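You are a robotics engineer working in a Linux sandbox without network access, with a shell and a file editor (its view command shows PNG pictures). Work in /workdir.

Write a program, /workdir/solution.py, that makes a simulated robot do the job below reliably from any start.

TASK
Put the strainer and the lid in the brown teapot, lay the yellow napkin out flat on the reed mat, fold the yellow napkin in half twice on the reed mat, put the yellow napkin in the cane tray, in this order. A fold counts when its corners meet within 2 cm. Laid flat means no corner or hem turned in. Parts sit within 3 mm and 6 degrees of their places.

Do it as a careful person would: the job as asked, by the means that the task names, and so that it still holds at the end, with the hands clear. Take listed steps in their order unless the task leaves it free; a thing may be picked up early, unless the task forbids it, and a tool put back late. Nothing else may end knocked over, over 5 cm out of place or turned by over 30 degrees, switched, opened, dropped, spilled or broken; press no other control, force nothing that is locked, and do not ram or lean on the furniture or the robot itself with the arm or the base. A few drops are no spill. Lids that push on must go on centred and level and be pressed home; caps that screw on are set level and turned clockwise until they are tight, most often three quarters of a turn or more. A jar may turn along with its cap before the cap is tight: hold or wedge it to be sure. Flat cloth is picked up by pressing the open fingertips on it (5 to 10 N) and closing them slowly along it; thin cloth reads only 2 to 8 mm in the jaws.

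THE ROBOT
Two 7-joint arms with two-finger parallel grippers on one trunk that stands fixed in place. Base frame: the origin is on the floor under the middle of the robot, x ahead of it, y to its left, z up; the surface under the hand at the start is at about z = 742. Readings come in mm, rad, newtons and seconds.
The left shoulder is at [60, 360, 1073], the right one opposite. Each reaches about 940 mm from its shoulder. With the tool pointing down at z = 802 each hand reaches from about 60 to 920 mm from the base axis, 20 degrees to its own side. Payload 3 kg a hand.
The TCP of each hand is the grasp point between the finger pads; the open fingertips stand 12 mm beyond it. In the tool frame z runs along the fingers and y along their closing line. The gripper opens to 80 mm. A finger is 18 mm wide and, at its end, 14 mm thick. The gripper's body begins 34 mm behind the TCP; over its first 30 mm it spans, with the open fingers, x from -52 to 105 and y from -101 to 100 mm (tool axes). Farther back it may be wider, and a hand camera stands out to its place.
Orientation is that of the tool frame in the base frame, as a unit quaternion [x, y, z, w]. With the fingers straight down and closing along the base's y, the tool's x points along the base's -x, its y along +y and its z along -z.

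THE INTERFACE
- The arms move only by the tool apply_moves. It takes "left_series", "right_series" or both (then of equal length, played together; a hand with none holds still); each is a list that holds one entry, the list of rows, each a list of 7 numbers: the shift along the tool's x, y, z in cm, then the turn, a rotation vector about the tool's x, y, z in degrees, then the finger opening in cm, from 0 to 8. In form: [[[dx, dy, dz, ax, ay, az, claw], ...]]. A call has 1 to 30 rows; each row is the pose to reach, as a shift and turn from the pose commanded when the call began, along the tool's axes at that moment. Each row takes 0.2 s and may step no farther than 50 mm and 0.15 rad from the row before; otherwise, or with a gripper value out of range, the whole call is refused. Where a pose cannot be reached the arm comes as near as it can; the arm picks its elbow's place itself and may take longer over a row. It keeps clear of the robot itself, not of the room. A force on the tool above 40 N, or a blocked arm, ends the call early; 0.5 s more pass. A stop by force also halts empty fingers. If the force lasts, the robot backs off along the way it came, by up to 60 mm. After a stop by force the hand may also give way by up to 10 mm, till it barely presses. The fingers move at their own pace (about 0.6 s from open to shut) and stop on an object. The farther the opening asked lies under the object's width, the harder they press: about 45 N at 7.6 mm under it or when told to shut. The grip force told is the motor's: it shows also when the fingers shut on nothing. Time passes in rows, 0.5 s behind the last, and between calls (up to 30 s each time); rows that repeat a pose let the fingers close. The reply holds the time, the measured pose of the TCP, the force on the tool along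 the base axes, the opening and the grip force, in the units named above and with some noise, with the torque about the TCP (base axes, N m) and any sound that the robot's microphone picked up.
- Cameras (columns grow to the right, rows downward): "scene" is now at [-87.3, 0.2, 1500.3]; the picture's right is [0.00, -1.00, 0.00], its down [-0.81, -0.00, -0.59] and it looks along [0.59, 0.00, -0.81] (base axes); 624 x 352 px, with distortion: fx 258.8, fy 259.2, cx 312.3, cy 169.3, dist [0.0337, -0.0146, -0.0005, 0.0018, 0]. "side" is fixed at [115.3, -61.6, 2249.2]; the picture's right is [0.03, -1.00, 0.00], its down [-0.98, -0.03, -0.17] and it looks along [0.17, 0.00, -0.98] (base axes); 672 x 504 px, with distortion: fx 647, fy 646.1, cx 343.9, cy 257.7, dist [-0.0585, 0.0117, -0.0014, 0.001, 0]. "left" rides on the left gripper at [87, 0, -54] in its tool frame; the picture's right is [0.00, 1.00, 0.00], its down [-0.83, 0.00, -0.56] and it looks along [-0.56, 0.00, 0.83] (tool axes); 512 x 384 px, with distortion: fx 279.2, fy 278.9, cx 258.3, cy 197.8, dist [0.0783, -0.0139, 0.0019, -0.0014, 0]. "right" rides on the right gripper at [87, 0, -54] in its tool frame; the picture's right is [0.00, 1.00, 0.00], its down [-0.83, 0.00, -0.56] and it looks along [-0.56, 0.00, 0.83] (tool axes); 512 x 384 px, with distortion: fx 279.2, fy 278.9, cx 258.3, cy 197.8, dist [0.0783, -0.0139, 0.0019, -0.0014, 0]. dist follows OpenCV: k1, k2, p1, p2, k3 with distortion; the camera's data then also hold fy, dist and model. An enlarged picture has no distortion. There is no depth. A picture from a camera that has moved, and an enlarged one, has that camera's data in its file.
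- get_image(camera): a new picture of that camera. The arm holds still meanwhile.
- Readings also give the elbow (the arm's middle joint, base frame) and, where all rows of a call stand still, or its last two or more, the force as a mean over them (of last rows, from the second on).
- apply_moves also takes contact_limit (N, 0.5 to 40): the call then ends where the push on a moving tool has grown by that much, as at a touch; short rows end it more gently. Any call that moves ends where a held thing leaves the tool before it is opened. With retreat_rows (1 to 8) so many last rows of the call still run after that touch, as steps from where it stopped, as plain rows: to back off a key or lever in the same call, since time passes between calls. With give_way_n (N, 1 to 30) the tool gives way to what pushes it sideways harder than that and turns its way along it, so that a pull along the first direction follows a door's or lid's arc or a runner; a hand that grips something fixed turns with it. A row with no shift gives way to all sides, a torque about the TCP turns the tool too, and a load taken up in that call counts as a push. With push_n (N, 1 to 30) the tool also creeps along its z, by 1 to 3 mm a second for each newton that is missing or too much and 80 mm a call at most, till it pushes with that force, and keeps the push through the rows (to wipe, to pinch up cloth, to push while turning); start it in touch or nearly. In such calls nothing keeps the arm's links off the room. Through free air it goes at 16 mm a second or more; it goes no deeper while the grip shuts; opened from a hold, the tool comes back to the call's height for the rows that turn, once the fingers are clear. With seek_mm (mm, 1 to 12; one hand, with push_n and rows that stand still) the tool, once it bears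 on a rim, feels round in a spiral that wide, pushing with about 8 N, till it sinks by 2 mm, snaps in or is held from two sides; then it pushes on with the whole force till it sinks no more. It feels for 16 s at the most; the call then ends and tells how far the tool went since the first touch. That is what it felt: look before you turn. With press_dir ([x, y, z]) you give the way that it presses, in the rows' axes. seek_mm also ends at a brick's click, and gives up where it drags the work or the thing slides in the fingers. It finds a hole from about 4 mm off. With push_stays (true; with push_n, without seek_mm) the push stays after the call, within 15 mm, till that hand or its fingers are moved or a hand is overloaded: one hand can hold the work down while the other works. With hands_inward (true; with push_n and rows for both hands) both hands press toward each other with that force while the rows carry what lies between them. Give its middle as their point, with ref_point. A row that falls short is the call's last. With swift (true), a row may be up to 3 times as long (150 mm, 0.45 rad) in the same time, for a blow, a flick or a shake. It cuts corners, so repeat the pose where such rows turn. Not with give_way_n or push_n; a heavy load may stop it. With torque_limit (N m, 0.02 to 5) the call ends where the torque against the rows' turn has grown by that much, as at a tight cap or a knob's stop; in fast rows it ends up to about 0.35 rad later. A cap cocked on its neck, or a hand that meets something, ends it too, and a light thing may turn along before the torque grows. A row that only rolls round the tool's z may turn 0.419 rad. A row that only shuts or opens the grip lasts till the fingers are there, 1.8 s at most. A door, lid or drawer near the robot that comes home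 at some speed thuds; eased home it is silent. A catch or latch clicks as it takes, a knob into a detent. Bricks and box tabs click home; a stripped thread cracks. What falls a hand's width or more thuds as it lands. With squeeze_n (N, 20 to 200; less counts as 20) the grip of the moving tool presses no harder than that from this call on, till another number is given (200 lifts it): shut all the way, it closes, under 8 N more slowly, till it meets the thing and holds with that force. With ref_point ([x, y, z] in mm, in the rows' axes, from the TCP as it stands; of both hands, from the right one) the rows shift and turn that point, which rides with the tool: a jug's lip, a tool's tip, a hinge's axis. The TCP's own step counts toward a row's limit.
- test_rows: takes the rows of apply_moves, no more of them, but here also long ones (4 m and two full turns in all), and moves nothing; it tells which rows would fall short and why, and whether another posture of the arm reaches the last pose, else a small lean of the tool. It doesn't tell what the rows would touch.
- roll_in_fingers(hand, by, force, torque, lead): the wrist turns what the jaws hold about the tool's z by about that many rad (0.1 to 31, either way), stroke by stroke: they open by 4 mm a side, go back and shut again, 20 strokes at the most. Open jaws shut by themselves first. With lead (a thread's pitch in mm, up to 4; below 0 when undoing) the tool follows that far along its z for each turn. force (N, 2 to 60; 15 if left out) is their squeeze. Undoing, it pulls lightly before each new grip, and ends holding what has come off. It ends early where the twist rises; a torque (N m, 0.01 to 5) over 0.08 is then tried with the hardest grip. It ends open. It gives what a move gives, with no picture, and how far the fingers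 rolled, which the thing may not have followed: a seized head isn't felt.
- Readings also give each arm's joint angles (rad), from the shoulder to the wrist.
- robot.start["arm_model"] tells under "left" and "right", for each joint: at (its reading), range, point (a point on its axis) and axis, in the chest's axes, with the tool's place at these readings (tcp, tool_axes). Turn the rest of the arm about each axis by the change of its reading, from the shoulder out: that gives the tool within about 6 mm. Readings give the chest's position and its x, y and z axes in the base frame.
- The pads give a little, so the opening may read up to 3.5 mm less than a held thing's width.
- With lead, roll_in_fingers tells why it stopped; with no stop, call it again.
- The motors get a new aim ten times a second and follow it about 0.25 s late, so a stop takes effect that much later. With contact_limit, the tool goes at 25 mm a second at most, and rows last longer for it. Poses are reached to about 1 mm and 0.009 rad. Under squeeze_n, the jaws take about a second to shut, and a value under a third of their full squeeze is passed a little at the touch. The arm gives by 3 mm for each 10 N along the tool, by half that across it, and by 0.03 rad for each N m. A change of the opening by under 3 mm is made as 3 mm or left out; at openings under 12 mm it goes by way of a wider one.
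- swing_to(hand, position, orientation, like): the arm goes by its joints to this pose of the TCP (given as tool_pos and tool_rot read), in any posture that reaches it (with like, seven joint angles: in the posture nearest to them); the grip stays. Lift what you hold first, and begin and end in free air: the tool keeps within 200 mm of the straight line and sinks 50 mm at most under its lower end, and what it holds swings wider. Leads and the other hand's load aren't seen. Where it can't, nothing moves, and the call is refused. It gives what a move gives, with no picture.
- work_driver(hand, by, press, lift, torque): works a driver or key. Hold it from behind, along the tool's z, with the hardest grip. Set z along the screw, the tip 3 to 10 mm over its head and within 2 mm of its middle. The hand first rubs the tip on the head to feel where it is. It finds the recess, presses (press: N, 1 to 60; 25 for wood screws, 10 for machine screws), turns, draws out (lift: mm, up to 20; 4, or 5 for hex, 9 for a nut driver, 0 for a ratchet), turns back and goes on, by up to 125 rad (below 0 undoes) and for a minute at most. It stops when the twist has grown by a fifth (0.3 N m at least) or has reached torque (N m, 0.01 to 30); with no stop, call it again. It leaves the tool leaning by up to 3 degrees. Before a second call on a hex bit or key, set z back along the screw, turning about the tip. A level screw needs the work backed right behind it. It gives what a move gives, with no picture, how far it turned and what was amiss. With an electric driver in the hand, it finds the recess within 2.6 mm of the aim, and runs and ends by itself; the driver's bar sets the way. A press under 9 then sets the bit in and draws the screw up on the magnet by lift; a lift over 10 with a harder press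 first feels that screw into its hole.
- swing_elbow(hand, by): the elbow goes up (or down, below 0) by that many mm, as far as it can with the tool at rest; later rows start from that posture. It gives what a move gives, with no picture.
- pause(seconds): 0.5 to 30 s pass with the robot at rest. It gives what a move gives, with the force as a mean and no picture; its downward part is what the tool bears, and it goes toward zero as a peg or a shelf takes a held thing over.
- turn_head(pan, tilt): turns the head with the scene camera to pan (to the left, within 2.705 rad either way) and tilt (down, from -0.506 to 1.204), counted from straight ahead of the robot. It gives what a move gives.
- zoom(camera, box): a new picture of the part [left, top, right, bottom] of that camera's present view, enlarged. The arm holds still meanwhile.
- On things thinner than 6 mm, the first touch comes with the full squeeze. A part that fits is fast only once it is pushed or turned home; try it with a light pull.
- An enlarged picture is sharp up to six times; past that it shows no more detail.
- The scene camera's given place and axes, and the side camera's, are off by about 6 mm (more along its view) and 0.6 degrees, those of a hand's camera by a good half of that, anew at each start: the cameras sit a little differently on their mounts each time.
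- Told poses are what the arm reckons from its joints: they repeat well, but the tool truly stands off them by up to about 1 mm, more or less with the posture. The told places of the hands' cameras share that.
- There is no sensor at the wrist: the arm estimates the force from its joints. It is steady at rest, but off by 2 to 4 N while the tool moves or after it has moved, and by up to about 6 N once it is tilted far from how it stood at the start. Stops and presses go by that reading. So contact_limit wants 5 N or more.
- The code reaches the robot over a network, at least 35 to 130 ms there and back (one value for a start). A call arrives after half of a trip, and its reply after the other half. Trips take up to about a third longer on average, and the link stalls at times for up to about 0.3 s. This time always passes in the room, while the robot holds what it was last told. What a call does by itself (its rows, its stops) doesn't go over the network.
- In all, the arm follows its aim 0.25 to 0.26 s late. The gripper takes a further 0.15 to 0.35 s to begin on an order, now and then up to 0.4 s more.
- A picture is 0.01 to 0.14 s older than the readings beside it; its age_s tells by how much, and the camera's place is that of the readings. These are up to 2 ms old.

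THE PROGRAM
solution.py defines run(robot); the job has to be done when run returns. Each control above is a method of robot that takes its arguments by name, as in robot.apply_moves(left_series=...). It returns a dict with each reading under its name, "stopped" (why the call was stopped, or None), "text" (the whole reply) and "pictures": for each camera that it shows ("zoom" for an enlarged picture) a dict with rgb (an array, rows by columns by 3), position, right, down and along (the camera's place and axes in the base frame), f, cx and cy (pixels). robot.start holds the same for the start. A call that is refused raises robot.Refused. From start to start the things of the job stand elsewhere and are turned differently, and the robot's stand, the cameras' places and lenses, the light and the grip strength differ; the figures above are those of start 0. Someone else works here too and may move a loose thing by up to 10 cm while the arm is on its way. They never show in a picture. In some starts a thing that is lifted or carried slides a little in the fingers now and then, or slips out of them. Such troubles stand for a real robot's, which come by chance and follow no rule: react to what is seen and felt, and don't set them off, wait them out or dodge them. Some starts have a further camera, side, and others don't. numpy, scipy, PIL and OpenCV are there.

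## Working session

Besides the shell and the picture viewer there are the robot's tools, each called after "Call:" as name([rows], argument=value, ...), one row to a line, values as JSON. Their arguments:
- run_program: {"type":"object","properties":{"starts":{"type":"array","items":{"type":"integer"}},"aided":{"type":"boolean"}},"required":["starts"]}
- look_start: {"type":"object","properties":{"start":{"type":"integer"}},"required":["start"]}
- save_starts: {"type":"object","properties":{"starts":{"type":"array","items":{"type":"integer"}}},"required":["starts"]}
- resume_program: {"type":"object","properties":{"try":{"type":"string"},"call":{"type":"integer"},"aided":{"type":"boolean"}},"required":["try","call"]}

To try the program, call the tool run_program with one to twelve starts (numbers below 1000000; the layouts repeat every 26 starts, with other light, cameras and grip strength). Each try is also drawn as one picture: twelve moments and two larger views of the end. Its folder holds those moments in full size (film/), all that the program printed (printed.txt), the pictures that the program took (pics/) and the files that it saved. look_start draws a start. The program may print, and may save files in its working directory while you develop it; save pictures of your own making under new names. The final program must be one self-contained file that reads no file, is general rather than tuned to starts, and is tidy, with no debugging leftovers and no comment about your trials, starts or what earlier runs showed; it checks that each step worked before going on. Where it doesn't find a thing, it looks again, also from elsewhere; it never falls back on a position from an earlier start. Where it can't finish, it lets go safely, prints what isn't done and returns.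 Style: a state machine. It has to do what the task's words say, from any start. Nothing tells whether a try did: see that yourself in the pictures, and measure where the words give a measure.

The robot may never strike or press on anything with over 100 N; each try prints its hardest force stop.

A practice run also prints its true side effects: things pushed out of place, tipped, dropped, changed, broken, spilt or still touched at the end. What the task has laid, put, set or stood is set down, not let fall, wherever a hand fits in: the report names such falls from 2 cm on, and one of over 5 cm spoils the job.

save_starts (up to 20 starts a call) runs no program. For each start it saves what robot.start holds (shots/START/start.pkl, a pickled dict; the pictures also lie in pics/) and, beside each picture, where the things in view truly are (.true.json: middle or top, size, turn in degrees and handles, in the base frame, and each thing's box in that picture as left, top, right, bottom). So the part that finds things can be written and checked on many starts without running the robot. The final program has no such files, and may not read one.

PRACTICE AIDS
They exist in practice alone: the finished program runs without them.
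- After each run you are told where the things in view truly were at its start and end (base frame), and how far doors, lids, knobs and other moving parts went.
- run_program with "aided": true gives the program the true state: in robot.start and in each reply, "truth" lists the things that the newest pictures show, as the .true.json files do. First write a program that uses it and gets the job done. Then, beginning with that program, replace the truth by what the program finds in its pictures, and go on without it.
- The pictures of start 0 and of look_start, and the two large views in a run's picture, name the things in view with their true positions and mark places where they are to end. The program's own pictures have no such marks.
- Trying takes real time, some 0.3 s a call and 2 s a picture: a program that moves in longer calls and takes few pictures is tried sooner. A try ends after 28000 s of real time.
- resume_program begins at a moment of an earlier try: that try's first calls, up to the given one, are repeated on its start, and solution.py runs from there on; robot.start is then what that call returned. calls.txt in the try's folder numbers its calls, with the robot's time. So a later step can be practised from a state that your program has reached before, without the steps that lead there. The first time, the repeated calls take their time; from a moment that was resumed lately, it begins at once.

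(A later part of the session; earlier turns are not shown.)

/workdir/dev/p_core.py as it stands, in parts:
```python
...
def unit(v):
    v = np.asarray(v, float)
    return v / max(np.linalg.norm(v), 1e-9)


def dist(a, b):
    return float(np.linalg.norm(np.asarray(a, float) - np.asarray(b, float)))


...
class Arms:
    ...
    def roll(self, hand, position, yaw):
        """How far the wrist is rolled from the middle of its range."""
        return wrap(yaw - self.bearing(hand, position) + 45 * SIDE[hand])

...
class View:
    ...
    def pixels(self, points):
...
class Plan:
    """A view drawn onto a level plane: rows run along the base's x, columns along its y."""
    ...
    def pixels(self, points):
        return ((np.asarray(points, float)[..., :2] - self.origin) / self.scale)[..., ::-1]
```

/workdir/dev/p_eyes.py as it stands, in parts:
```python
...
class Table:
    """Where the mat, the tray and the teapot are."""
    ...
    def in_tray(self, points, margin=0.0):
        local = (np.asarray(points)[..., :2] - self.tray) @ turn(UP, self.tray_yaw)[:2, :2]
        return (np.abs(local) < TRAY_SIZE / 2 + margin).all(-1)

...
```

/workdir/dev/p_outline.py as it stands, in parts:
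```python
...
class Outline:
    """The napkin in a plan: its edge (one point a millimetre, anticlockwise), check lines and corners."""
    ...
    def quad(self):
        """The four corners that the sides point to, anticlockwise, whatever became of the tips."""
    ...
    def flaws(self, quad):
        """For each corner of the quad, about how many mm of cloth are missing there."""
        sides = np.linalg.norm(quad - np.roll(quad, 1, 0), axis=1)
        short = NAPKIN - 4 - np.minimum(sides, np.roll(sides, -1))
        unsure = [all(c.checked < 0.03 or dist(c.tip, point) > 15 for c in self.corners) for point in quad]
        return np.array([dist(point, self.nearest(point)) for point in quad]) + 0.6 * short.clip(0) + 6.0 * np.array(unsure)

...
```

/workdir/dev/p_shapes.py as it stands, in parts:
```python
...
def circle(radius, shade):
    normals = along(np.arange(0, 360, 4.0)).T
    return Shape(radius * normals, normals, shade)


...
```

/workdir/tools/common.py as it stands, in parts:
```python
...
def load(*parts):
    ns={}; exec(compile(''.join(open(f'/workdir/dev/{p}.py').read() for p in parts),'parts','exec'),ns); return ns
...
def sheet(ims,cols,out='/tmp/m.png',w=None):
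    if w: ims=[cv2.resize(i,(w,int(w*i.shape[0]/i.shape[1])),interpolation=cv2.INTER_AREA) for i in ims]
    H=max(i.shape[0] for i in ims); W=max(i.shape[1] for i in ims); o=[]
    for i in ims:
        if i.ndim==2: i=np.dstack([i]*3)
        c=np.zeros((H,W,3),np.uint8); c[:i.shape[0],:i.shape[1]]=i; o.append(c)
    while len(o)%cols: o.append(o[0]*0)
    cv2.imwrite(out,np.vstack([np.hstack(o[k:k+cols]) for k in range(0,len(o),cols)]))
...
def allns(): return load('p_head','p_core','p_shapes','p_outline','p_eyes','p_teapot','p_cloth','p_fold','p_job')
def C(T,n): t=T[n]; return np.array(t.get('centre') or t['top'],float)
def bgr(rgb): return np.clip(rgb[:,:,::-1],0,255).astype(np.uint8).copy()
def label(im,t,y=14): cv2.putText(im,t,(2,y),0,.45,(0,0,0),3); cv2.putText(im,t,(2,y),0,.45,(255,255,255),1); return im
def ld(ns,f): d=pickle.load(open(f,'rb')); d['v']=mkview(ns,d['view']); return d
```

```bash
cd /workdir; ls runs | tail -30; python3 tools/seq.py 018; cat tools/seq.py tools/naps.py tools/folds.py tools/common.py tools/mk.sh tools/sub.py
```

```text
016_start12
016_start14
016_start15
016_start2
016_start25
016_start5
017_start0
017_start1
017_start11
017_start12
017_start14
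017_start15
017_start2
017_start25
017_start3
017_start5
017_start7
017_start9
018_start0
018_start1
018_start11
018_start14
018_start19
018_start2
018_start25
018_start3
018_start4
018_start5
018_start7
018_start9
start0 slip [116 148s 240] STUCK finding the lid did not work END 1 t=151s

start1 :.27 drag:.37 lay:.53 lay:.92/20 iron3:.9/17 comb3:.94/11 iron1:.94/7 fold_once:.49(10)@262 moved fold_again:.49(302)@276 [186 365s 897] STUCK folding the napkin did not work END 3 t=369s

start11 :.23 drag:.29 lay:.49 lay:.61 lay:.65 lay:.91/39 comb1:.95/28 comb0:.95/28 iron0:.96/18 comb1:.96/13 iron2:.97/10 iron1:.97/8 iron1:.97/7 fold_once:.51(36)@394 moved fold_again:.51(295)@405 [243 492s 1259] STUCK folding the napkin did not work END 3 t=495s

start14 :.22 drag:.36 lay:.69/80 lay:.97/22 iron3:.91/16 iron0:.93/13 comb0:.95/11 iron1:.95/11 comb1:.96/10 iron0:.95/9 fold_once:.49(12)@308 moved fold_again:.49(295)@322 [202 431s 981] STUCK folding the napkin did not work END 3 t=434s

start19 [85 124s 206] STUCK the lid was not found standing on the table END 1 t=126s

start2 :.23 drag:.39 lay:.48 drag:.48 lay:.63 lay:.87/41 STOP noslide comb2:.84/43 STOP noslide comb1:.82/49 iron1:.82/48 STOP noslide STOP comb1:.83/49 iron1:.83/49 iron1:.83/48 lay:.91/36 comb3:.96/15 iron2:.96/15 STOP noslide comb2:.92/29 STOP noslide comb2:.92/30 iron2:.92/30 MISS lay:.92/35 comb0:.97/16 iron2:.97/16 STOP noslide comb2:.91/32 STOP noslide comb2:.91/31 iron2:.91/32 MISS lay:.91/42 comb0:.97/16 iron2:.97/17 STOP noslide comb2:.92/27 STOP noslide comb2:.91/32 iron2:.91/32 lay:.96/20 iron2:.96/12 fold_once:.49(17)@561 moved fold_again:.49(289)@573 fold_again:.5(289)@586 moved fold_again:.5(289)@599 END 3 t=629s

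start25 :.24 drag:.35 drag:.5 MISS lay:.51 lay:.82/63 comb0:.96/16 iron1:.97/11 noslide comb1:.97/11 iron1:.97/11 noslide comb1:.97/11 lay:.97/7 fold_once:.49(12)@333 moved fold_again:.5(295)@348 fold_again:.5(294)@449 moved fold_again:.5(294)@464 [234 464s 1183] STUCK folding the napkin did not work END 3 t=467s

start3 [85 125s 191] STUCK the lid was not found standing on the table END 1 t=128s

start4 :.27 drag:.4 lay:.64 MISS lay:.63 MISS lay:.65 lay:.93/34 comb3:.97/11 comb3:.94/7 noslide comb3:.94/7 noslide comb3:.94/7 noslide comb3:.94/7 noslide comb3:.94/7 noslide comb3:.94/7 noslide comb3:.94/7 noslide comb3:.94/7 noslide comb3:.94/7 noslide comb3:.94/7 noslide comb3:.94/7 noslide comb3:.94/7 noslide comb3:.94/7 noslide comb3:.94/7 noslide comb3:.94/7 noslide comb3:.94/7 noslide comb3:.94/7 noslide comb3:.94/7 noslide comb3:.94/7 noslide comb3:.94/7 noslide comb3:.94/7 noslide comb3:.94/7 noslide comb3:.94/7 noslide comb3:.94/7 noslide comb3:.94/7 noslide comb3:.94/7 noslide comb3:.94/7 noslide comb3:.94/7 noslide comb3:.94/7 noslide comb3:.94/7 noslide comb3:.94/7 [205 321s 858] STUCK smoothing the napkin did not work END 2 t=326s

start5 :.21 drag:.39 lay:.74/68 lay:.86/41 noslide comb0:.86/41 iron0:.91/41 noslide comb0:.91/42 iron0:.9/40 iron0:.9/41 lay:.95/37 noslide comb3:.95/37 iron3:.95/38 noslide comb3:.95/38 iron3:.95/38 lay:.94/40 noslide comb0:.94/40 iron0:.92/43 noslide comb0:.92/44 iron0:.93/40 iron0:.93/41 lay:.94/41 noslide comb3:.94/41 iron3:.94/41 noslide comb3:.94/41 iron3:.94/41 lay:.93/43 noslide comb0:.93/43 iron0:.91/42 noslide comb0:.91/42 iron0:.9/42 lay:.9/41 comb1:.94/21 iron3:.91/17 iron2:.92/13 [287 565s 1525] STUCK the arms cannot reach to fold the napkin END 3 t=569s

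start7 :.22 drag:.28 lay:.36 lay:.79/53 lay:.96/23 iron2:.96/6 fold_once:.51(27)@249 moved fold_again:.51(309)@260 fold_again:.51(310)@270 moved fold_again:.51(310)@281 [183 346s 911] STUCK folding the napkin did not work END 3 t=349s

start9 :.23 drag:.44 lay:.49 lay:.87/50 comb1:.93/17 iron2:.94/21 comb2:.95/16 iron2:.94/18 comb2:.95/15 lay:.95/16 iron2:.95/21 comb2:.96/9 fold_once:.45(10)@373 moved fold_again:.45(286)@384 fold_again:.45(285)@417 moved fold_again:.45(285)@428 [229 474s 1129] STUCK folding the napkin did not work END 3 t=477s

import sys,glob,re
for f in sorted(glob.glob(f'/workdir/runs/{sys.argv[1]}*/log.txt')):
    out=[]
    for l in open(f):
        m=re.search(r'\[(\d+) (\d+)s.*NAPKIN after (\S*) area (\d+).*flaws (\[.*?\])? open (\S+) near (\d+) all (\d+)',l)
        if m:
            d=m[3]; x=f"{d}:{m[6][1:] if m[6][0]=='0' else m[6]}"
            if m[5]: x+='/'+str(int(max(map(float,m[5][1:-1].split()))))
            if d[:4] in('fold','stow'): x+=f"({m[7] if d=='fold_once' else m[8]})@{m[2]}"
            if not out or out[-1].split('@')[0]!=x.split('@')[0]: out.append(x)
        elif 'STUCK' in l or 'CRASH' in l: out.append(l.strip()[:70])
        elif 'pinch False' in l: out.append('MISS')
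        elif 'slide False' in l: out.append('noslide')
        elif 'part_slipped' in l: out.append('slip')
        elif 'has_moved True' in l: out.append('moved') if 'moved' not in out[-2:] else 0
        elif 'STOP' in l and 'as much as' not in l and 'held thing' not in l: out.append('STOP')
        elif ' END ' in l: out.append('END'+l.split('END')[1][:2]+' t='+l.split()[1])
    print(f.split('/')[-2][4:],' '.join(out)); print()
import sys,json; sys.path.insert(0,'/workdir/tools')
from common import *
ns=allns(); globals().update(ns)
def draw(f,w=330,half=215):
    d=ld(ns,f); T=d['truth']['yellow napkin']; pl=Plan(d['v'],d['c'],half,743,2*half/w); im=bgr(pl.rgb)
    for k,p in enumerate(T['own_corners']): cv2.circle(im,tuple(pl.pixels(p).astype(int).tolist()),3,(0,0,255) if p[2]<748 else (255,0,255),1)
    im=im[::-1,::-1].copy(); return label(im,f"{f.split('start')[1].split('_')[0]} {d['did']} {T['lies_open']}")
if __name__=='__main__':
    ims=[]
    for a in sys.argv[1:]:
        run,_,sl=a.partition(':'); fs=sorted(glob.glob(f'/workdir/runs/{run}/v*napkin.pkl'))
        ims+=[draw(f) for f in (eval(f'fs[{sl}]') if sl else fs)]
    sheet(ims,6)
import sys; sys.path.insert(0,'/workdir/tools')
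from naps import *
ims=[]
for run in sorted(glob.glob(f'/workdir/runs/{sys.argv[1]}*')):
    fs=sorted(glob.glob(run+'/v*napkin.pkl')); did=[pickle.load(open(f,'rb'))['did'] for f in fs]
    if 'fold_once' in did:
        k=did.index('fold_once'); n=int(sys.argv[2]); ims+=[draw(fs[min(j,len(fs)-1)],int(sys.argv[3]),200 if j<=k else 115) for j in range(k-1,k-1+n)]
sheet(ims,4)
import sys, glob, pickle, numpy as np, cv2, re
def load(*parts):
    ns={}; exec(compile(''.join(open(f'/workdir/dev/{p}.py').read() for p in parts),'parts','exec'),ns); return ns
def mkview(ns,d):
    v=ns['View'].__new__(ns['View']); v.__dict__.update(d); v.rgb=v.rgb.astype(np.float32); return v
def sheet(ims,cols,out='/tmp/m.png',w=None):
    if w: ims=[cv2.resize(i,(w,int(w*i.shape[0]/i.shape[1])),interpolation=cv2.INTER_AREA) for i in ims]
    H=max(i.shape[0] for i in ims); W=max(i.shape[1] for i in ims); o=[]
    for i in ims:
        if i.ndim==2: i=np.dstack([i]*3)
        c=np.zeros((H,W,3),np.uint8); c[:i.shape[0],:i.shape[1]]=i; o.append(c)
    while len(o)%cols: o.append(o[0]*0)
    cv2.imwrite(out,np.vstack([np.hstack(o[k:k+cols]) for k in range(0,len(o),cols)]))
np.set_printoptions(precision=2, suppress=True, linewidth=200)
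def allns(): return load('p_head','p_core','p_shapes','p_outline','p_eyes','p_teapot','p_cloth','p_fold','p_job')
def C(T,n): t=T[n]; return np.array(t.get('centre') or t['top'],float)
def bgr(rgb): return np.clip(rgb[:,:,::-1],0,255).astype(np.uint8).copy()
def label(im,t,y=14): cv2.putText(im,t,(2,y),0,.45,(0,0,0),3); cv2.putText(im,t,(2,y),0,.45,(255,255,255),1); return im
def ld(ns,f): d=pickle.load(open(f,'rb')); d['v']=mkview(ns,d['view']); return d
#!/bin/bash
# mk.sh            clean build;   mk.sh LIMIT [extra.py]   development build
cd /workdir/dev; cat p_head.py p_core.py p_shapes.py p_outline.py p_eyes.py p_teapot.py p_cloth.py p_fold.py p_job.py > ../solution.py
if [ -n "$1" ]; then cat d_trace.py >> ../solution.py; echo "LIMIT=$1" >> ../solution.py; fi
if [ -n "$2" ]; then cat $2 >> ../solution.py; fi
python3 -m py_compile ../solution.py && wc -l ../solution.py
def sub(p,*pairs):
    p=f'/workdir/dev/{p}.py'; s=open(p).read()
    for a,b in pairs:
        assert s.count(a)==1,(p,a,s.count(a)); s=s.replace(a,b)
    open(p,'w').write(s)
```

```bash
cd /workdir; python3 tools/naps.py 018_start5:2:8 018_start2:4:10 018_start9:3:9 018_start11:4:10
```

```text
(no output)
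```

View /tmp/m.png

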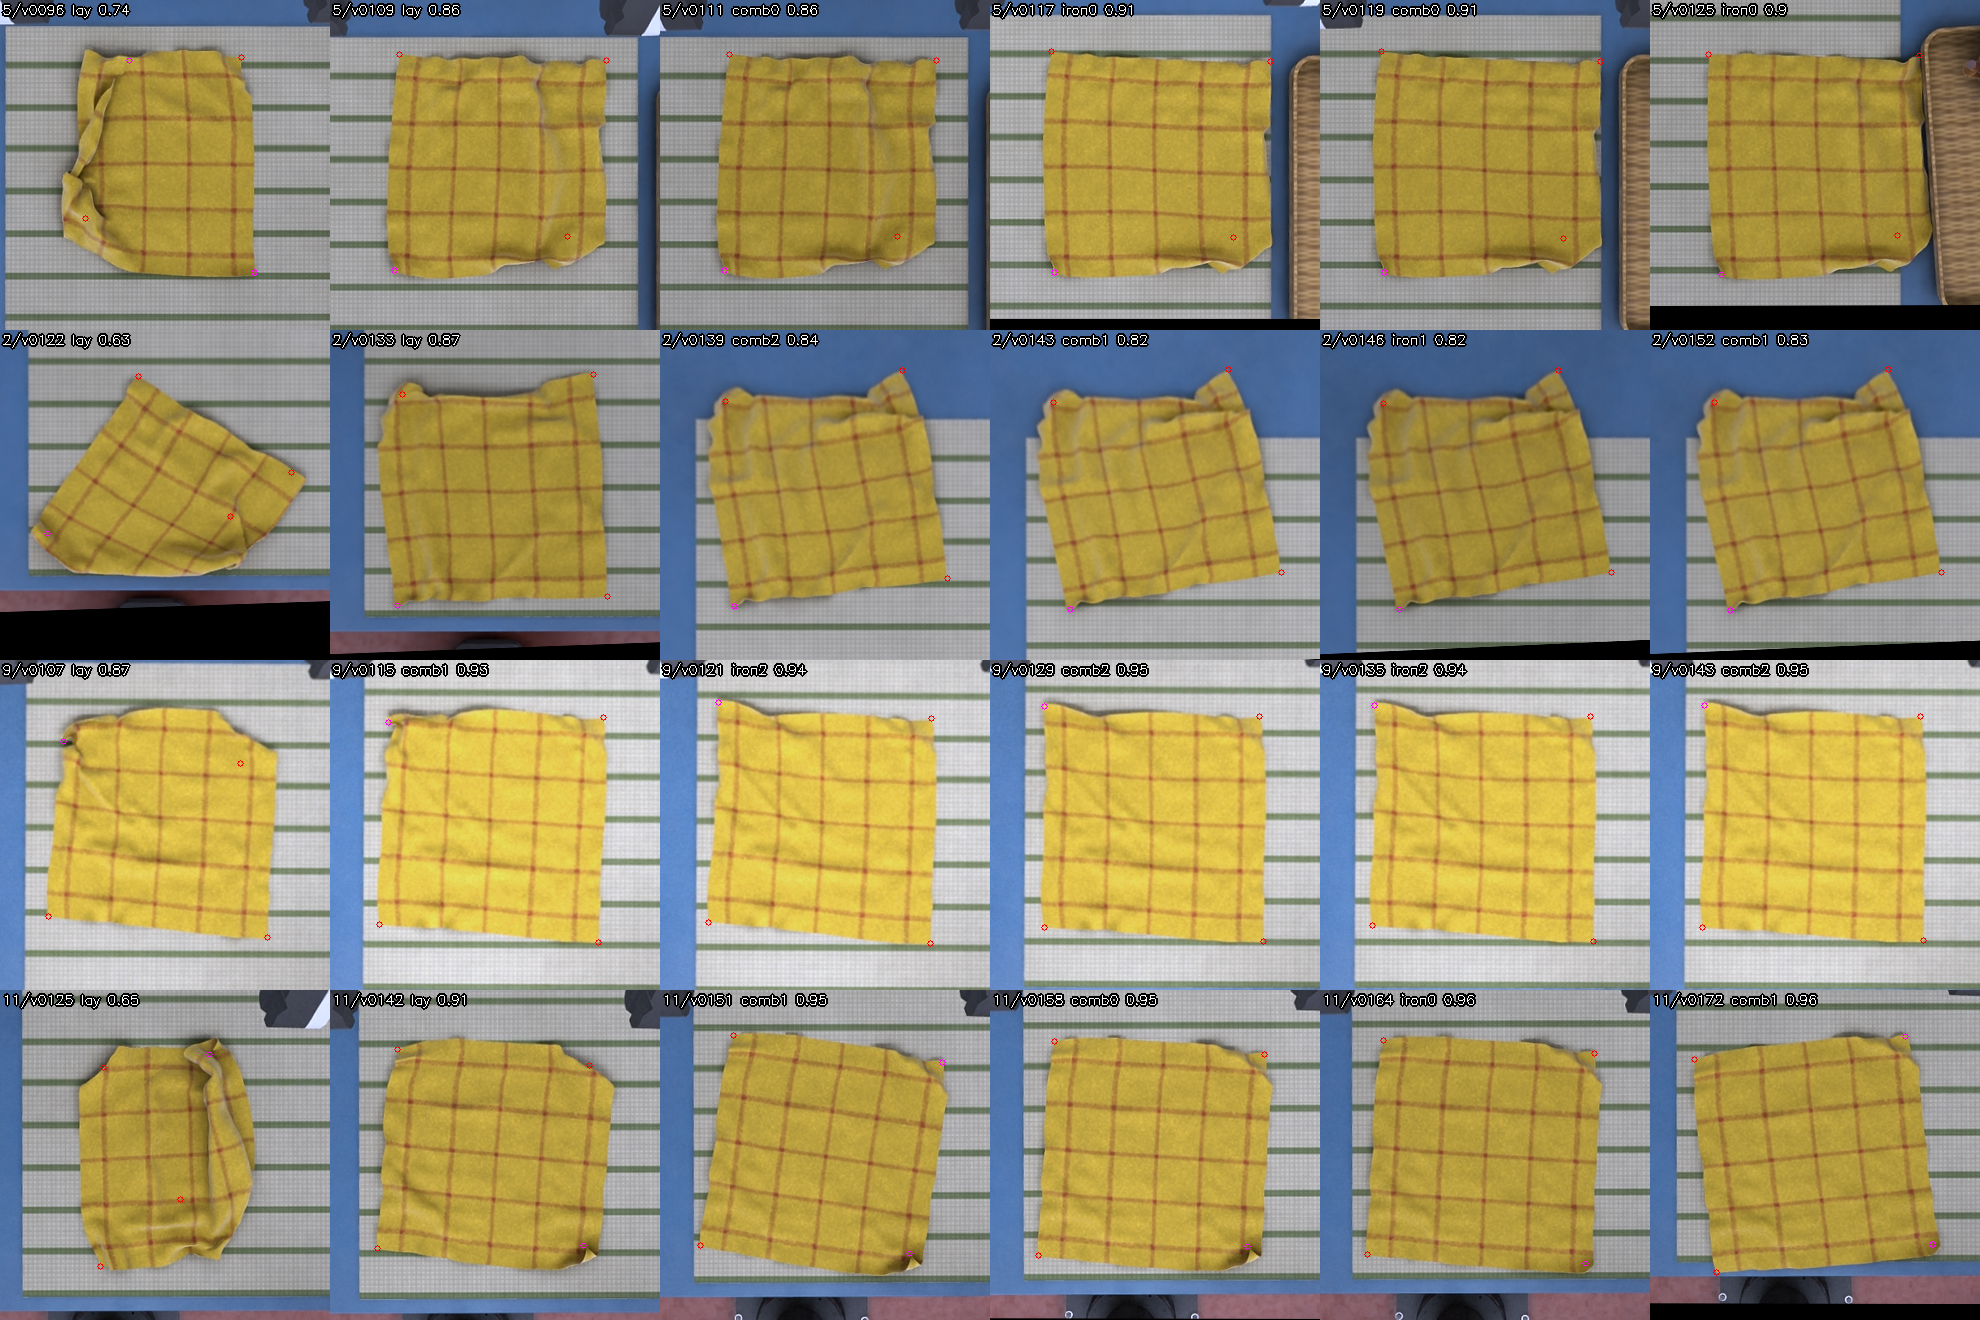

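```bash
cd /workdir; grep -H "part_slipped" runs/01[5-8]*/log.txt | cut -c1-260; echo; grep -n -B12 -A3 "part_slipped" runs/018_start0/log.txt | cut -c1-250 | head -40; cat runs/018_start0/printed.txt | head; ls runs/018_start0
```

```text
runs/017_start0/log.txt:[22 32s 61] STATE part_slipped ('rainer', [587.0, 1.0, 770.0], 0) ('ot lid', [694.0, 322.0, 756.0], 0) ('teapot', [570.0, -370.0, 785.0], 0)
runs/017_start15/log.txt:[43 69s 111] STATE part_slipped ('rainer', [602.0, -52.0, 770.0], 0) ('ot lid', [786.0, 396.0, 756.0], 0) ('teapot', [720.0, -320.0, 785.0], 0)
runs/017_start15/log.txt:[58 90s 144] STATE part_slipped ('rainer', [718.0, -322.0, 844.0], 0) ('ot lid', [786.0, 396.0, 756.0], 0) ('teapot', [720.0, -320.0, 785.0], 0)
runs/017_start5/log.txt:[22 33s 65] STATE part_slipped ('rainer', [639.0, 93.0, 770.0], 0) ('ot lid', [672.0, 449.0, 756.0], 0) ('teapot', [620.0, -270.0, 785.0], 0)
runs/017_start5/log.txt:[64 94s 175] STATE part_slipped ('rainer', [620.0, -273.0, 808.0], 0) ('ot lid', [605.0, -67.0, 758.0], 0) ('teapot', [620.0, -270.0, 785.0], 0)
runs/017_start7/log.txt:[22 31s 61] STATE part_slipped ('rainer', [631.0, 101.0, 770.0], 0) ('ot lid', [681.0, 424.0, 756.0], 0) ('teapot', [670.0, -370.0, 785.0], 0)
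runs/018_start0/log.txt:[52 74s 123] STATE part_slipped ('rainer', [571.0, -372.0, 808.0], 0) ('ot lid', [644.0, 174.0, 758.0], 135) ('teapot', [570.0, -370.0, 785.0], 0)

17-[31 45s 70] STATE seat_part
18-[35 49s 81]    pot [ 571.2 -373.8] [('rainer', [571.0, -322.0, 865.0], 0), ('ot lid', [694.0, 322.0, 756.0], 0), ('teapot', [570.0, -370.0, 785.0], 0)]
19-[38 54s 91]    STOP stopped in row 12 (right hand): the force on the tool changed by as much as was asked; the [79.9, 58.3]
20-[38 54s 91]    moved {'contact_limit': 6} R[ 571.1 -373.3  837.4] F[-1.4 -0.1  0.4] o58.3
21-[39 56s 94] STATE check_seat ('rainer', [571.0, -372.0, 808.0], 0) ('ot lid', [694.0, 322.0, 756.0], 0) ('teapot', [570.0, -370.0, 785.0], 0)
22-[41 58s 99] STATE find_part
23-[43 62s 105] STATE pick_part
24-[46 65s 110]    see [694.7 322.6 740. ] [('ot lid', [694.0, 322.0, 756.0], 0)]
25-[48 68s 113]    moved {'contact_limit': 7} L[693.2 322.2 771.7] F[ 0.6 -3.2 -1.4] o49.9
26-[49 68s 114]    see [694.4 322.8 741. ] [('ot lid', [694.0, 322.0, 756.0], 0)]
27-[50 71s 118] STATE set_part_on_mat
28-[52 74s 123]    STOP stopped in row 5 (left hand): the held thing left the tool; the commanded pose is now the  [0.0, 80.0]
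29:[52 74s 123] STATE part_slipped ('rainer', [571.0, -372.0, 808.0], 0) ('ot lid', [644.0, 174.0, 758.0], 135) ('teapot', [570.0, -370.0, 785.0], 0)
30-[53 75s 125] STATE find_part
31-[57 80s 134] STATE pick_part
32-[60 83s 139]    see None [('ot lid', [644.0, 174.0, 758.0], 136)]
Stuck finding the lid did not work
steps 1 t 150.8
calls.txt
film
film.png
log.txt
memo0011_find_part.pkl
memo0041_find_part.pkl
memo0053_find_part.pkl
memo0060_find_part.pkl
memo0067_find_part.pkl
memo0074_find_part.pkl
memo0081_find_part.pkl
memo0088_find_part.pkl
memo0095_find_part.pkl
memo0102_find_part.pkl
memo0109_find_part.pkl
memo0116_find_part.pkl
pics
printed.txt
solution.py
v0001_survey_scene.pkl
v0003_survey_right.pkl
v0005_survey_right.pkl
v0007_survey_left.pkl
v0009_survey_left.pkl
v0011_survey_right.pkl
v0013_find_part_left.pkl
v0016_pick_part_left.pkl
v0019_pick_part_left.pkl
v0027_pick_part_right.pkl
v0030_pick_part_right.pkl
v0035_seat_part_right.pkl
v0041_check_seat_right.pkl
v0043_find_part_left.pkl
v0046_pick_part_left.pkl
v0049_pick_part_left.pkl
v0055_find_part_left.pkl
v0057_find_part_left.pkl
v0060_pick_part_left.pkl
v0062_find_part_left.pkl
v0064_find_part_left.pkl
v0067_pick_part_left.pkl
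v0069_find_part_left.pkl
v0071_find_part_left.pkl
v0074_pick_part_left.pkl
v0076_find_part_left.pkl
v0078_find_part_left.pkl
v0081_pick_part_left.pkl
v0083_find_part_left.pkl
v0085_find_part_left.pkl
v0088_pick_part_left.pkl
v0090_find_part_left.pkl
v0092_find_part_left.pkl
v0095_pick_part_left.pkl
v0097_find_part_left.pkl
v0099_find_part_left.pkl
v0102_pick_part_left.pkl
v0104_find_part_left.pkl
v0106_find_part_left.pkl
v0109_pick_part_left.pkl
v0111_find_part_left.pkl
v0113_find_part_left.pkl
v0116_pick_part_left.pkl
```

```bash
cd /workdir; grep -n -A14 "NAPKIN after lay" runs/018_start2/log.txt | sed -n 30,75p | cut -c1-250; python3 - <<'E'
import json,glob
for s in range(26):
    T={t['name']:t for f in glob.glob(f'/workdir/shots/{s}/pics/*.true.json') for t in (lambda j: j if isinstance(j,list) else j.get('things',[]))(json.load(open(f)))}
    m=T['reed mat']; print(s,(m.get('top') or m['centre'])[:2],end='; ')
E
```

```text
84-[141 270s 824]    STOP stopped in row 23 (left hand): the force on the tool passed its limit at 40 N (the reading [13.8, 13.4]
85-[141 270s 824]    slide False [[846.0, -173.0], [841.0, 40.0]] [47.2  0. ]
86-[141 270s 824] STATE look_at_smoothing
87-[143 274s 833] NAPKIN after comb1 area 85 box [279.6 291.7] flaws [35.8 49.1 39.7 13.9] open 0.82 near 273 all 375 [[1023, -163, 742], [980, 65, 741], [711, 44, 750], [759, -231, 743]]
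88-[143 274s 833] STATE smooth
89-[143 274s 833] STATE iron
--
115:[168 317s 938] NAPKIN after lay area 95 box [289.7 294. ] flaws [12.6  5.8 21.1 36.6] open 0.91 near 275 all 378 [[803, -233, 746], [790, 42, 743], [554, 27, 743], [517, -219, 744]]
116-[168 317s 938] STATE smooth
117-[168 317s 938] STATE comb
118-[170 324s 950]    slide True [[633.0, -189.0], [641.0, 18.0]] [-100.7    0. ]
119-[173 331s 965]    slide True [[646.0, -187.0], [639.0, 11.0]] [106.2  16.4]
120-[173 331s 965] STATE look_at_smoothing
121-[175 335s 973] NAPKIN after comb3 area 100 box [295.2 297.7] flaws [ 5.4  1.6 15.4  8.8] open 0.96 near 282 all 408 [[806, -218, 746], [800, 56, 743], [521, 74, 743], [514, -208, 745]]
122-[175 335s 973] STATE smooth
123-[175 335s 973] STATE iron
124-[176 335s 977]    TEST ['left hand would fall short: row 20 (row 20: the arm would meet the other arm; short by 13.0 mm and 0.0 rad; another posture of the arm reaches the last pose)', 'right hand would fall short: row 20 (row 20: the arm would m
125-[176 335s 977] STATE look_at_smoothing
126-[178 337s 979] NAPKIN after iron2 area 100 box [296.2 297.8] flaws [ 5.6  1.1 15.7  8.8] open 0.96 near 282 all 408 [[806, -218, 746], [800, 56, 743], [521, 74, 743], [514, -208, 745]]
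127-[178 337s 979] STATE smooth
128-[178 337s 979] STATE comb
129-[180 344s 994]    STOP stopped in row 30 (left hand): the force on the tool passed its limit at 40 N (the reading [13.6, 14.2]
--
153:[203 381s 1067] NAPKIN after lay area 94 box [290.2 297.3] flaws [35.5  5.  28.2 29.3] open 0.92 near 264 all 390 [[979, -225, 742], [971, 49, 741], [708, 56, 743], [716, -202, 743]]
154-[203 381s 1067] STATE smooth
155-[203 381s 1067] STATE comb
156-[206 389s 1088]    slide True [[813.0, -183.0], [818.0, 33.0]] [-270.    0.]
157-[209 397s 1104]    slide True [[646.0, -178.0], [646.0, 24.0]] [99.6  5.9]
158-[209 397s 1104] STATE look_at_smoothing
159-[211 401s 1109] NAPKIN after comb0 area 101 box [296.2 298.7] flaws [ 8.1  1.6 16.5 12.2] open 0.97 near 278 all 407 [[814, -218, 746], [800, 58, 743], [523, 66, 743], [523, -212, 746]]
160-[211 401s 1109] STATE smooth
161-[211 401s 1109] STATE iron
162-[212 401s 1114]    TEST ['left hand would fall short: row 20, 21 (row 20: the arm would meet the other arm; short by 32.0 mm and 0.0 rad; another posture of the arm reaches the last pose)', 'right hand would fall short: row 20, 21 (row 20: the ar
163-[212 401s 1114] STATE look_at_smoothing
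164-[214 402s 1116] NAPKIN after iron2 area 101 box [296.5 298.5] flaws [ 8.2  1.6 16.5 12.2] open 0.97 near 278 all 407 [[814, -218, 746], [800, 58, 743], [523, 66, 743], [523, -212, 746]]
165-[214 402s 1116] STATE smooth
166-[214 402s 1116] STATE comb
167-[216 409s 1132]    STOP stopped in row 30 (left hand): the force on the tool passed its limit at 40 N (the reading [13.9, 13.6]
--
191:[239 445s 1200] NAPKIN after lay area 93 box [290.1 297.8] flaws [42.4  5.9 26.4 25.5] open 0.91 near 265 all 392 [[971, -228, 743], [971, 47, 741], [706, 61, 743], [717, -198, 743]]
192-[239 445s 1200] STATE smooth
193-[239 445s 1200] STATE comb
194-[242 453s 1215]    slide True [[813.0, -183.0], [817.0, 35.0]] [-275.2    0. ]
195-[245 460s 1234]    slide True [[636.0, -177.0], [643.0, 22.0]] [105.6   5.5]
196-[245 460s 1234] STATE look_at_smoothing
197-[247 465s 1240] NAPKIN after comb0 area 101 box [295.9 299.6] flaws [ 9.2  1.8 16.6  9.9] open 0.97 near 278 all 410 [[817, -214, 746], [795, 60, 743], [515, 63, 743], [528, -215, 748]]
0 [465.0, -20.0]; 1 [465.0, -20.0]; 2 [715.0, -120.0]; 3 [615.0, -120.0]; 4 [515.0, -20.0]; 5 [515.0, 80.0]; 6 [615.0, -120.0]; 7 [565.0, -20.0]; 8 [615.0, -220.0]; 9 [565.0, -70.0]; 10 [515.0, 30.0]; 11 [615.0, -120.0]; 12 [565.0, 80.0]; 13 [665.0, -270.0]; 14 [615.0, -20.0]; 15 [615.0, 30.0]; 16 [465.0, -70.0]; 17 [615.0, -120.0]; 18 [565.0, -120.0]; 19 [465.0, -70.0]; 20 [465.0, -170.0]; 21 [465.0, -70.0]; 22 [515.0, -20.0]; 23 [565.0, -170.0]; 24 [565.0, -170.0]; 25 [665.0, -270.0]; 
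```

```bash
cd /workdir; cat > tools/corners.py <<'E'
import sys; sys.path.insert(0,'/workdir/tools')
from common import *
ns=allns(); globals().update(ns)
def outline(d):
    pl=Plan(d['v'],d['c'],280,743,1.0); t=Table(None,None); t.tray,t.tray_yaw=d['tray'],d['tray_yaw']
    return Outline(pl,t.in_tray(pl.grid,12))
def data(pat):
    for run in sorted(glob.glob(f'/workdir/runs/{pat}')):
        last=None
        for f in sorted(glob.glob(run+'/v*napkin.pkl')):
            d=ld(ns,f); T=d['truth']['yellow napkin']
            if T['lies_open']<.84 or T['own_corners']==last: continue
            last=T['own_corners']; d['f']=f; d['T']=T; d['o']=outline(d); yield d
def truth_turn(d):
    o=d['o']; q=o.quad(); q=np.roll(q,-int(np.argmin(q.sum(1))),0); C=np.array(d['T']['own_corners'],float); out=[]
    for p in q:
        c=C[np.linalg.norm(C[:,:2]-p,axis=1).argmin()]; u=unit(p-o.middle)
        out.append((((o.edge-c[:2])@u).max(),c))
    return q,out
if __name__=='__main__':
    ims=[]; seen=[]
    for d in data(sys.argv[1]):
        o=d['o']; q,tt=truth_turn(d); fl=o.flaws(q)
        for k in range(4):
            g,c=tt[k]; key=(d['f'].split('/')[-2],k,round(g/2),round(fl[k]/3))
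            if key in seen or not eval(sys.argv[2]): continue
            seen.append(key)
            pl=Plan(d['v'],q[k]-30*unit(q[k]-o.middle),58,743,0.7); im=bgr(pl.rgb); cv2.circle(im,tuple(pl.pixels(c).astype(int).tolist()),2,(0,0,255),1)
            ch=max([x.checked for x in o.corners if dist(x.tip,q[k])<35],default=-1)
            im=im[::-1,::-1].copy(); label(im,f"{d['f'].split('start')[1].split('_')[0]} {d['did']}"); label(im,f"g{g:.0f} f{fl[k]:.0f} c{ch:.2f} z{c[2]-742:.0f}",160); ims.append(im)
    print(len(ims)); sheet(ims[:84],12)
E
python3 tools/corners.py '018*' '(g>4 or fl[k]>9) and g<28'
```

```text
110
```

View /tmp/m.png

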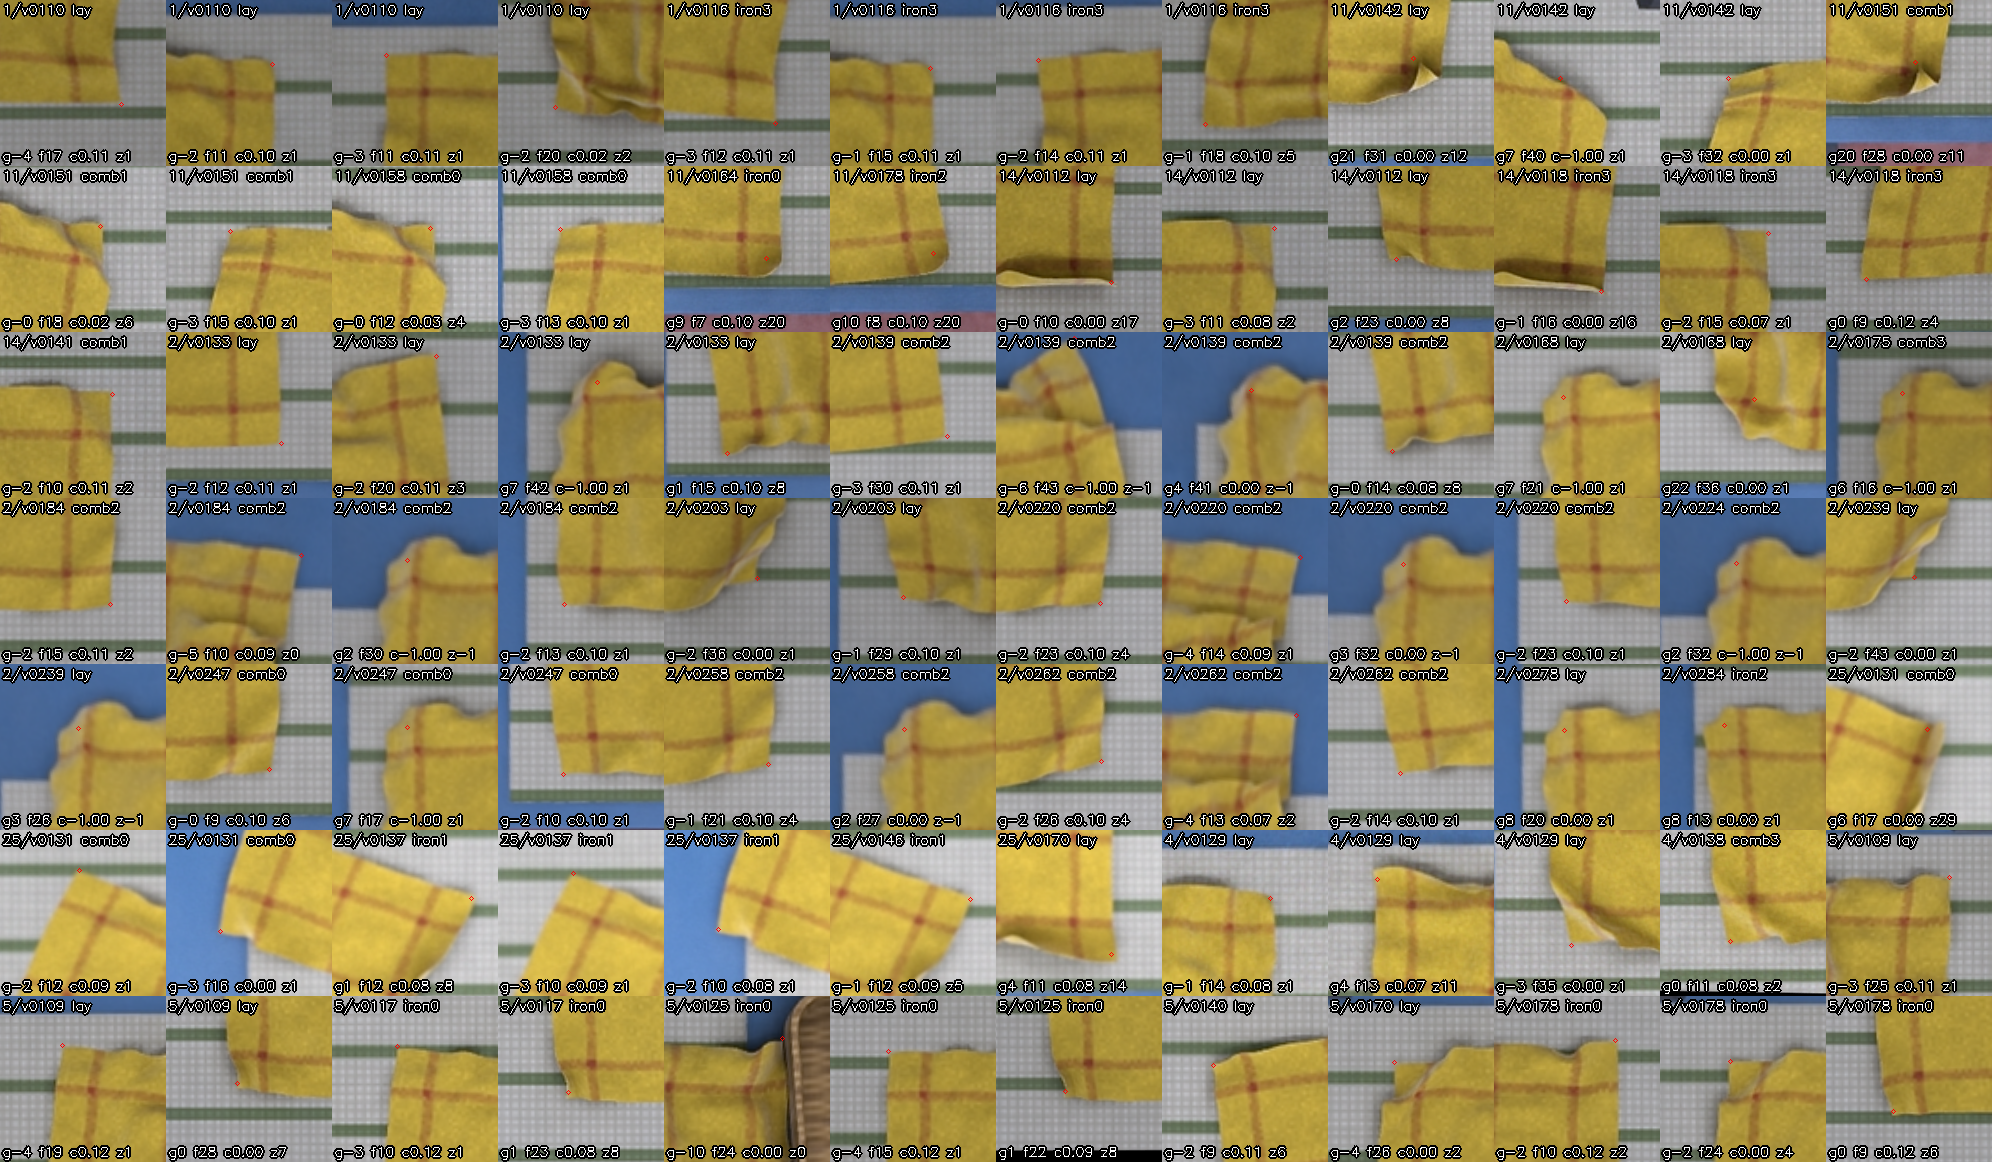

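```bash
cd /workdir; python3 tools/folds.py 018 2 400; grep -h -A12 "STATE fold_once" runs/018_start7/log.txt | cut -c1-220
```

```text
[128 220s 678] STATE fold_once
[131 226s 685]    has_moved False open 0.96 near 291 all 417 [[714, 145, 743], [428, 148, 743], [417, -147, 744], [708, -145, 744]]
[132 232s 702]    moved {'push_n': 5} L[568.3 119.6 755.4] F[ 0.5 -0.4  5.7] o1.6 R[ 562.3 -121.5  754.9] F[ 0.4 -1.6  5.1] o1.9
[133 234s 709]    lift True [(1.6, 39.8), (1.9, 39.0)] open 0.85 near 259 all 394 [[699, 147, 743], [440, 142, 743], [444, -153, 744], [690, -147, 744]]
[136 244s 750]    fold True [609.7  41.2] [ 0.6 -0.8]
[136 244s 751] STATE check_fold
[138 249s 758] NAPKIN after fold_once area 52 box [149.9 308. ] flaws  open 0.51 near 27 all 309 [[689, 192, 744], [673, 185, 745], [448, -1, 743], [446, 26, 743]]
[138 249s 758] STATE fold_again
[141 255s 769]    has_moved True open 0.51 near 27 all 309 [[689, 192, 744], [673, 185, 745], [448, -1, 743], [446, 26, 743]]
[141 255s 769]    fold False [605.9  47.5] [ 0.6 -0.8]
[141 255s 769] STATE check_fold
[143 260s 776] NAPKIN after fold_again area 52 box [150.2 307.8] flaws  open 0.51 near 27 all 309 [[689, 192, 744], [673, 185, 745], [448, -1, 743], [446, 26, 743]]
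[143 260s 776] STATE fold_again
```

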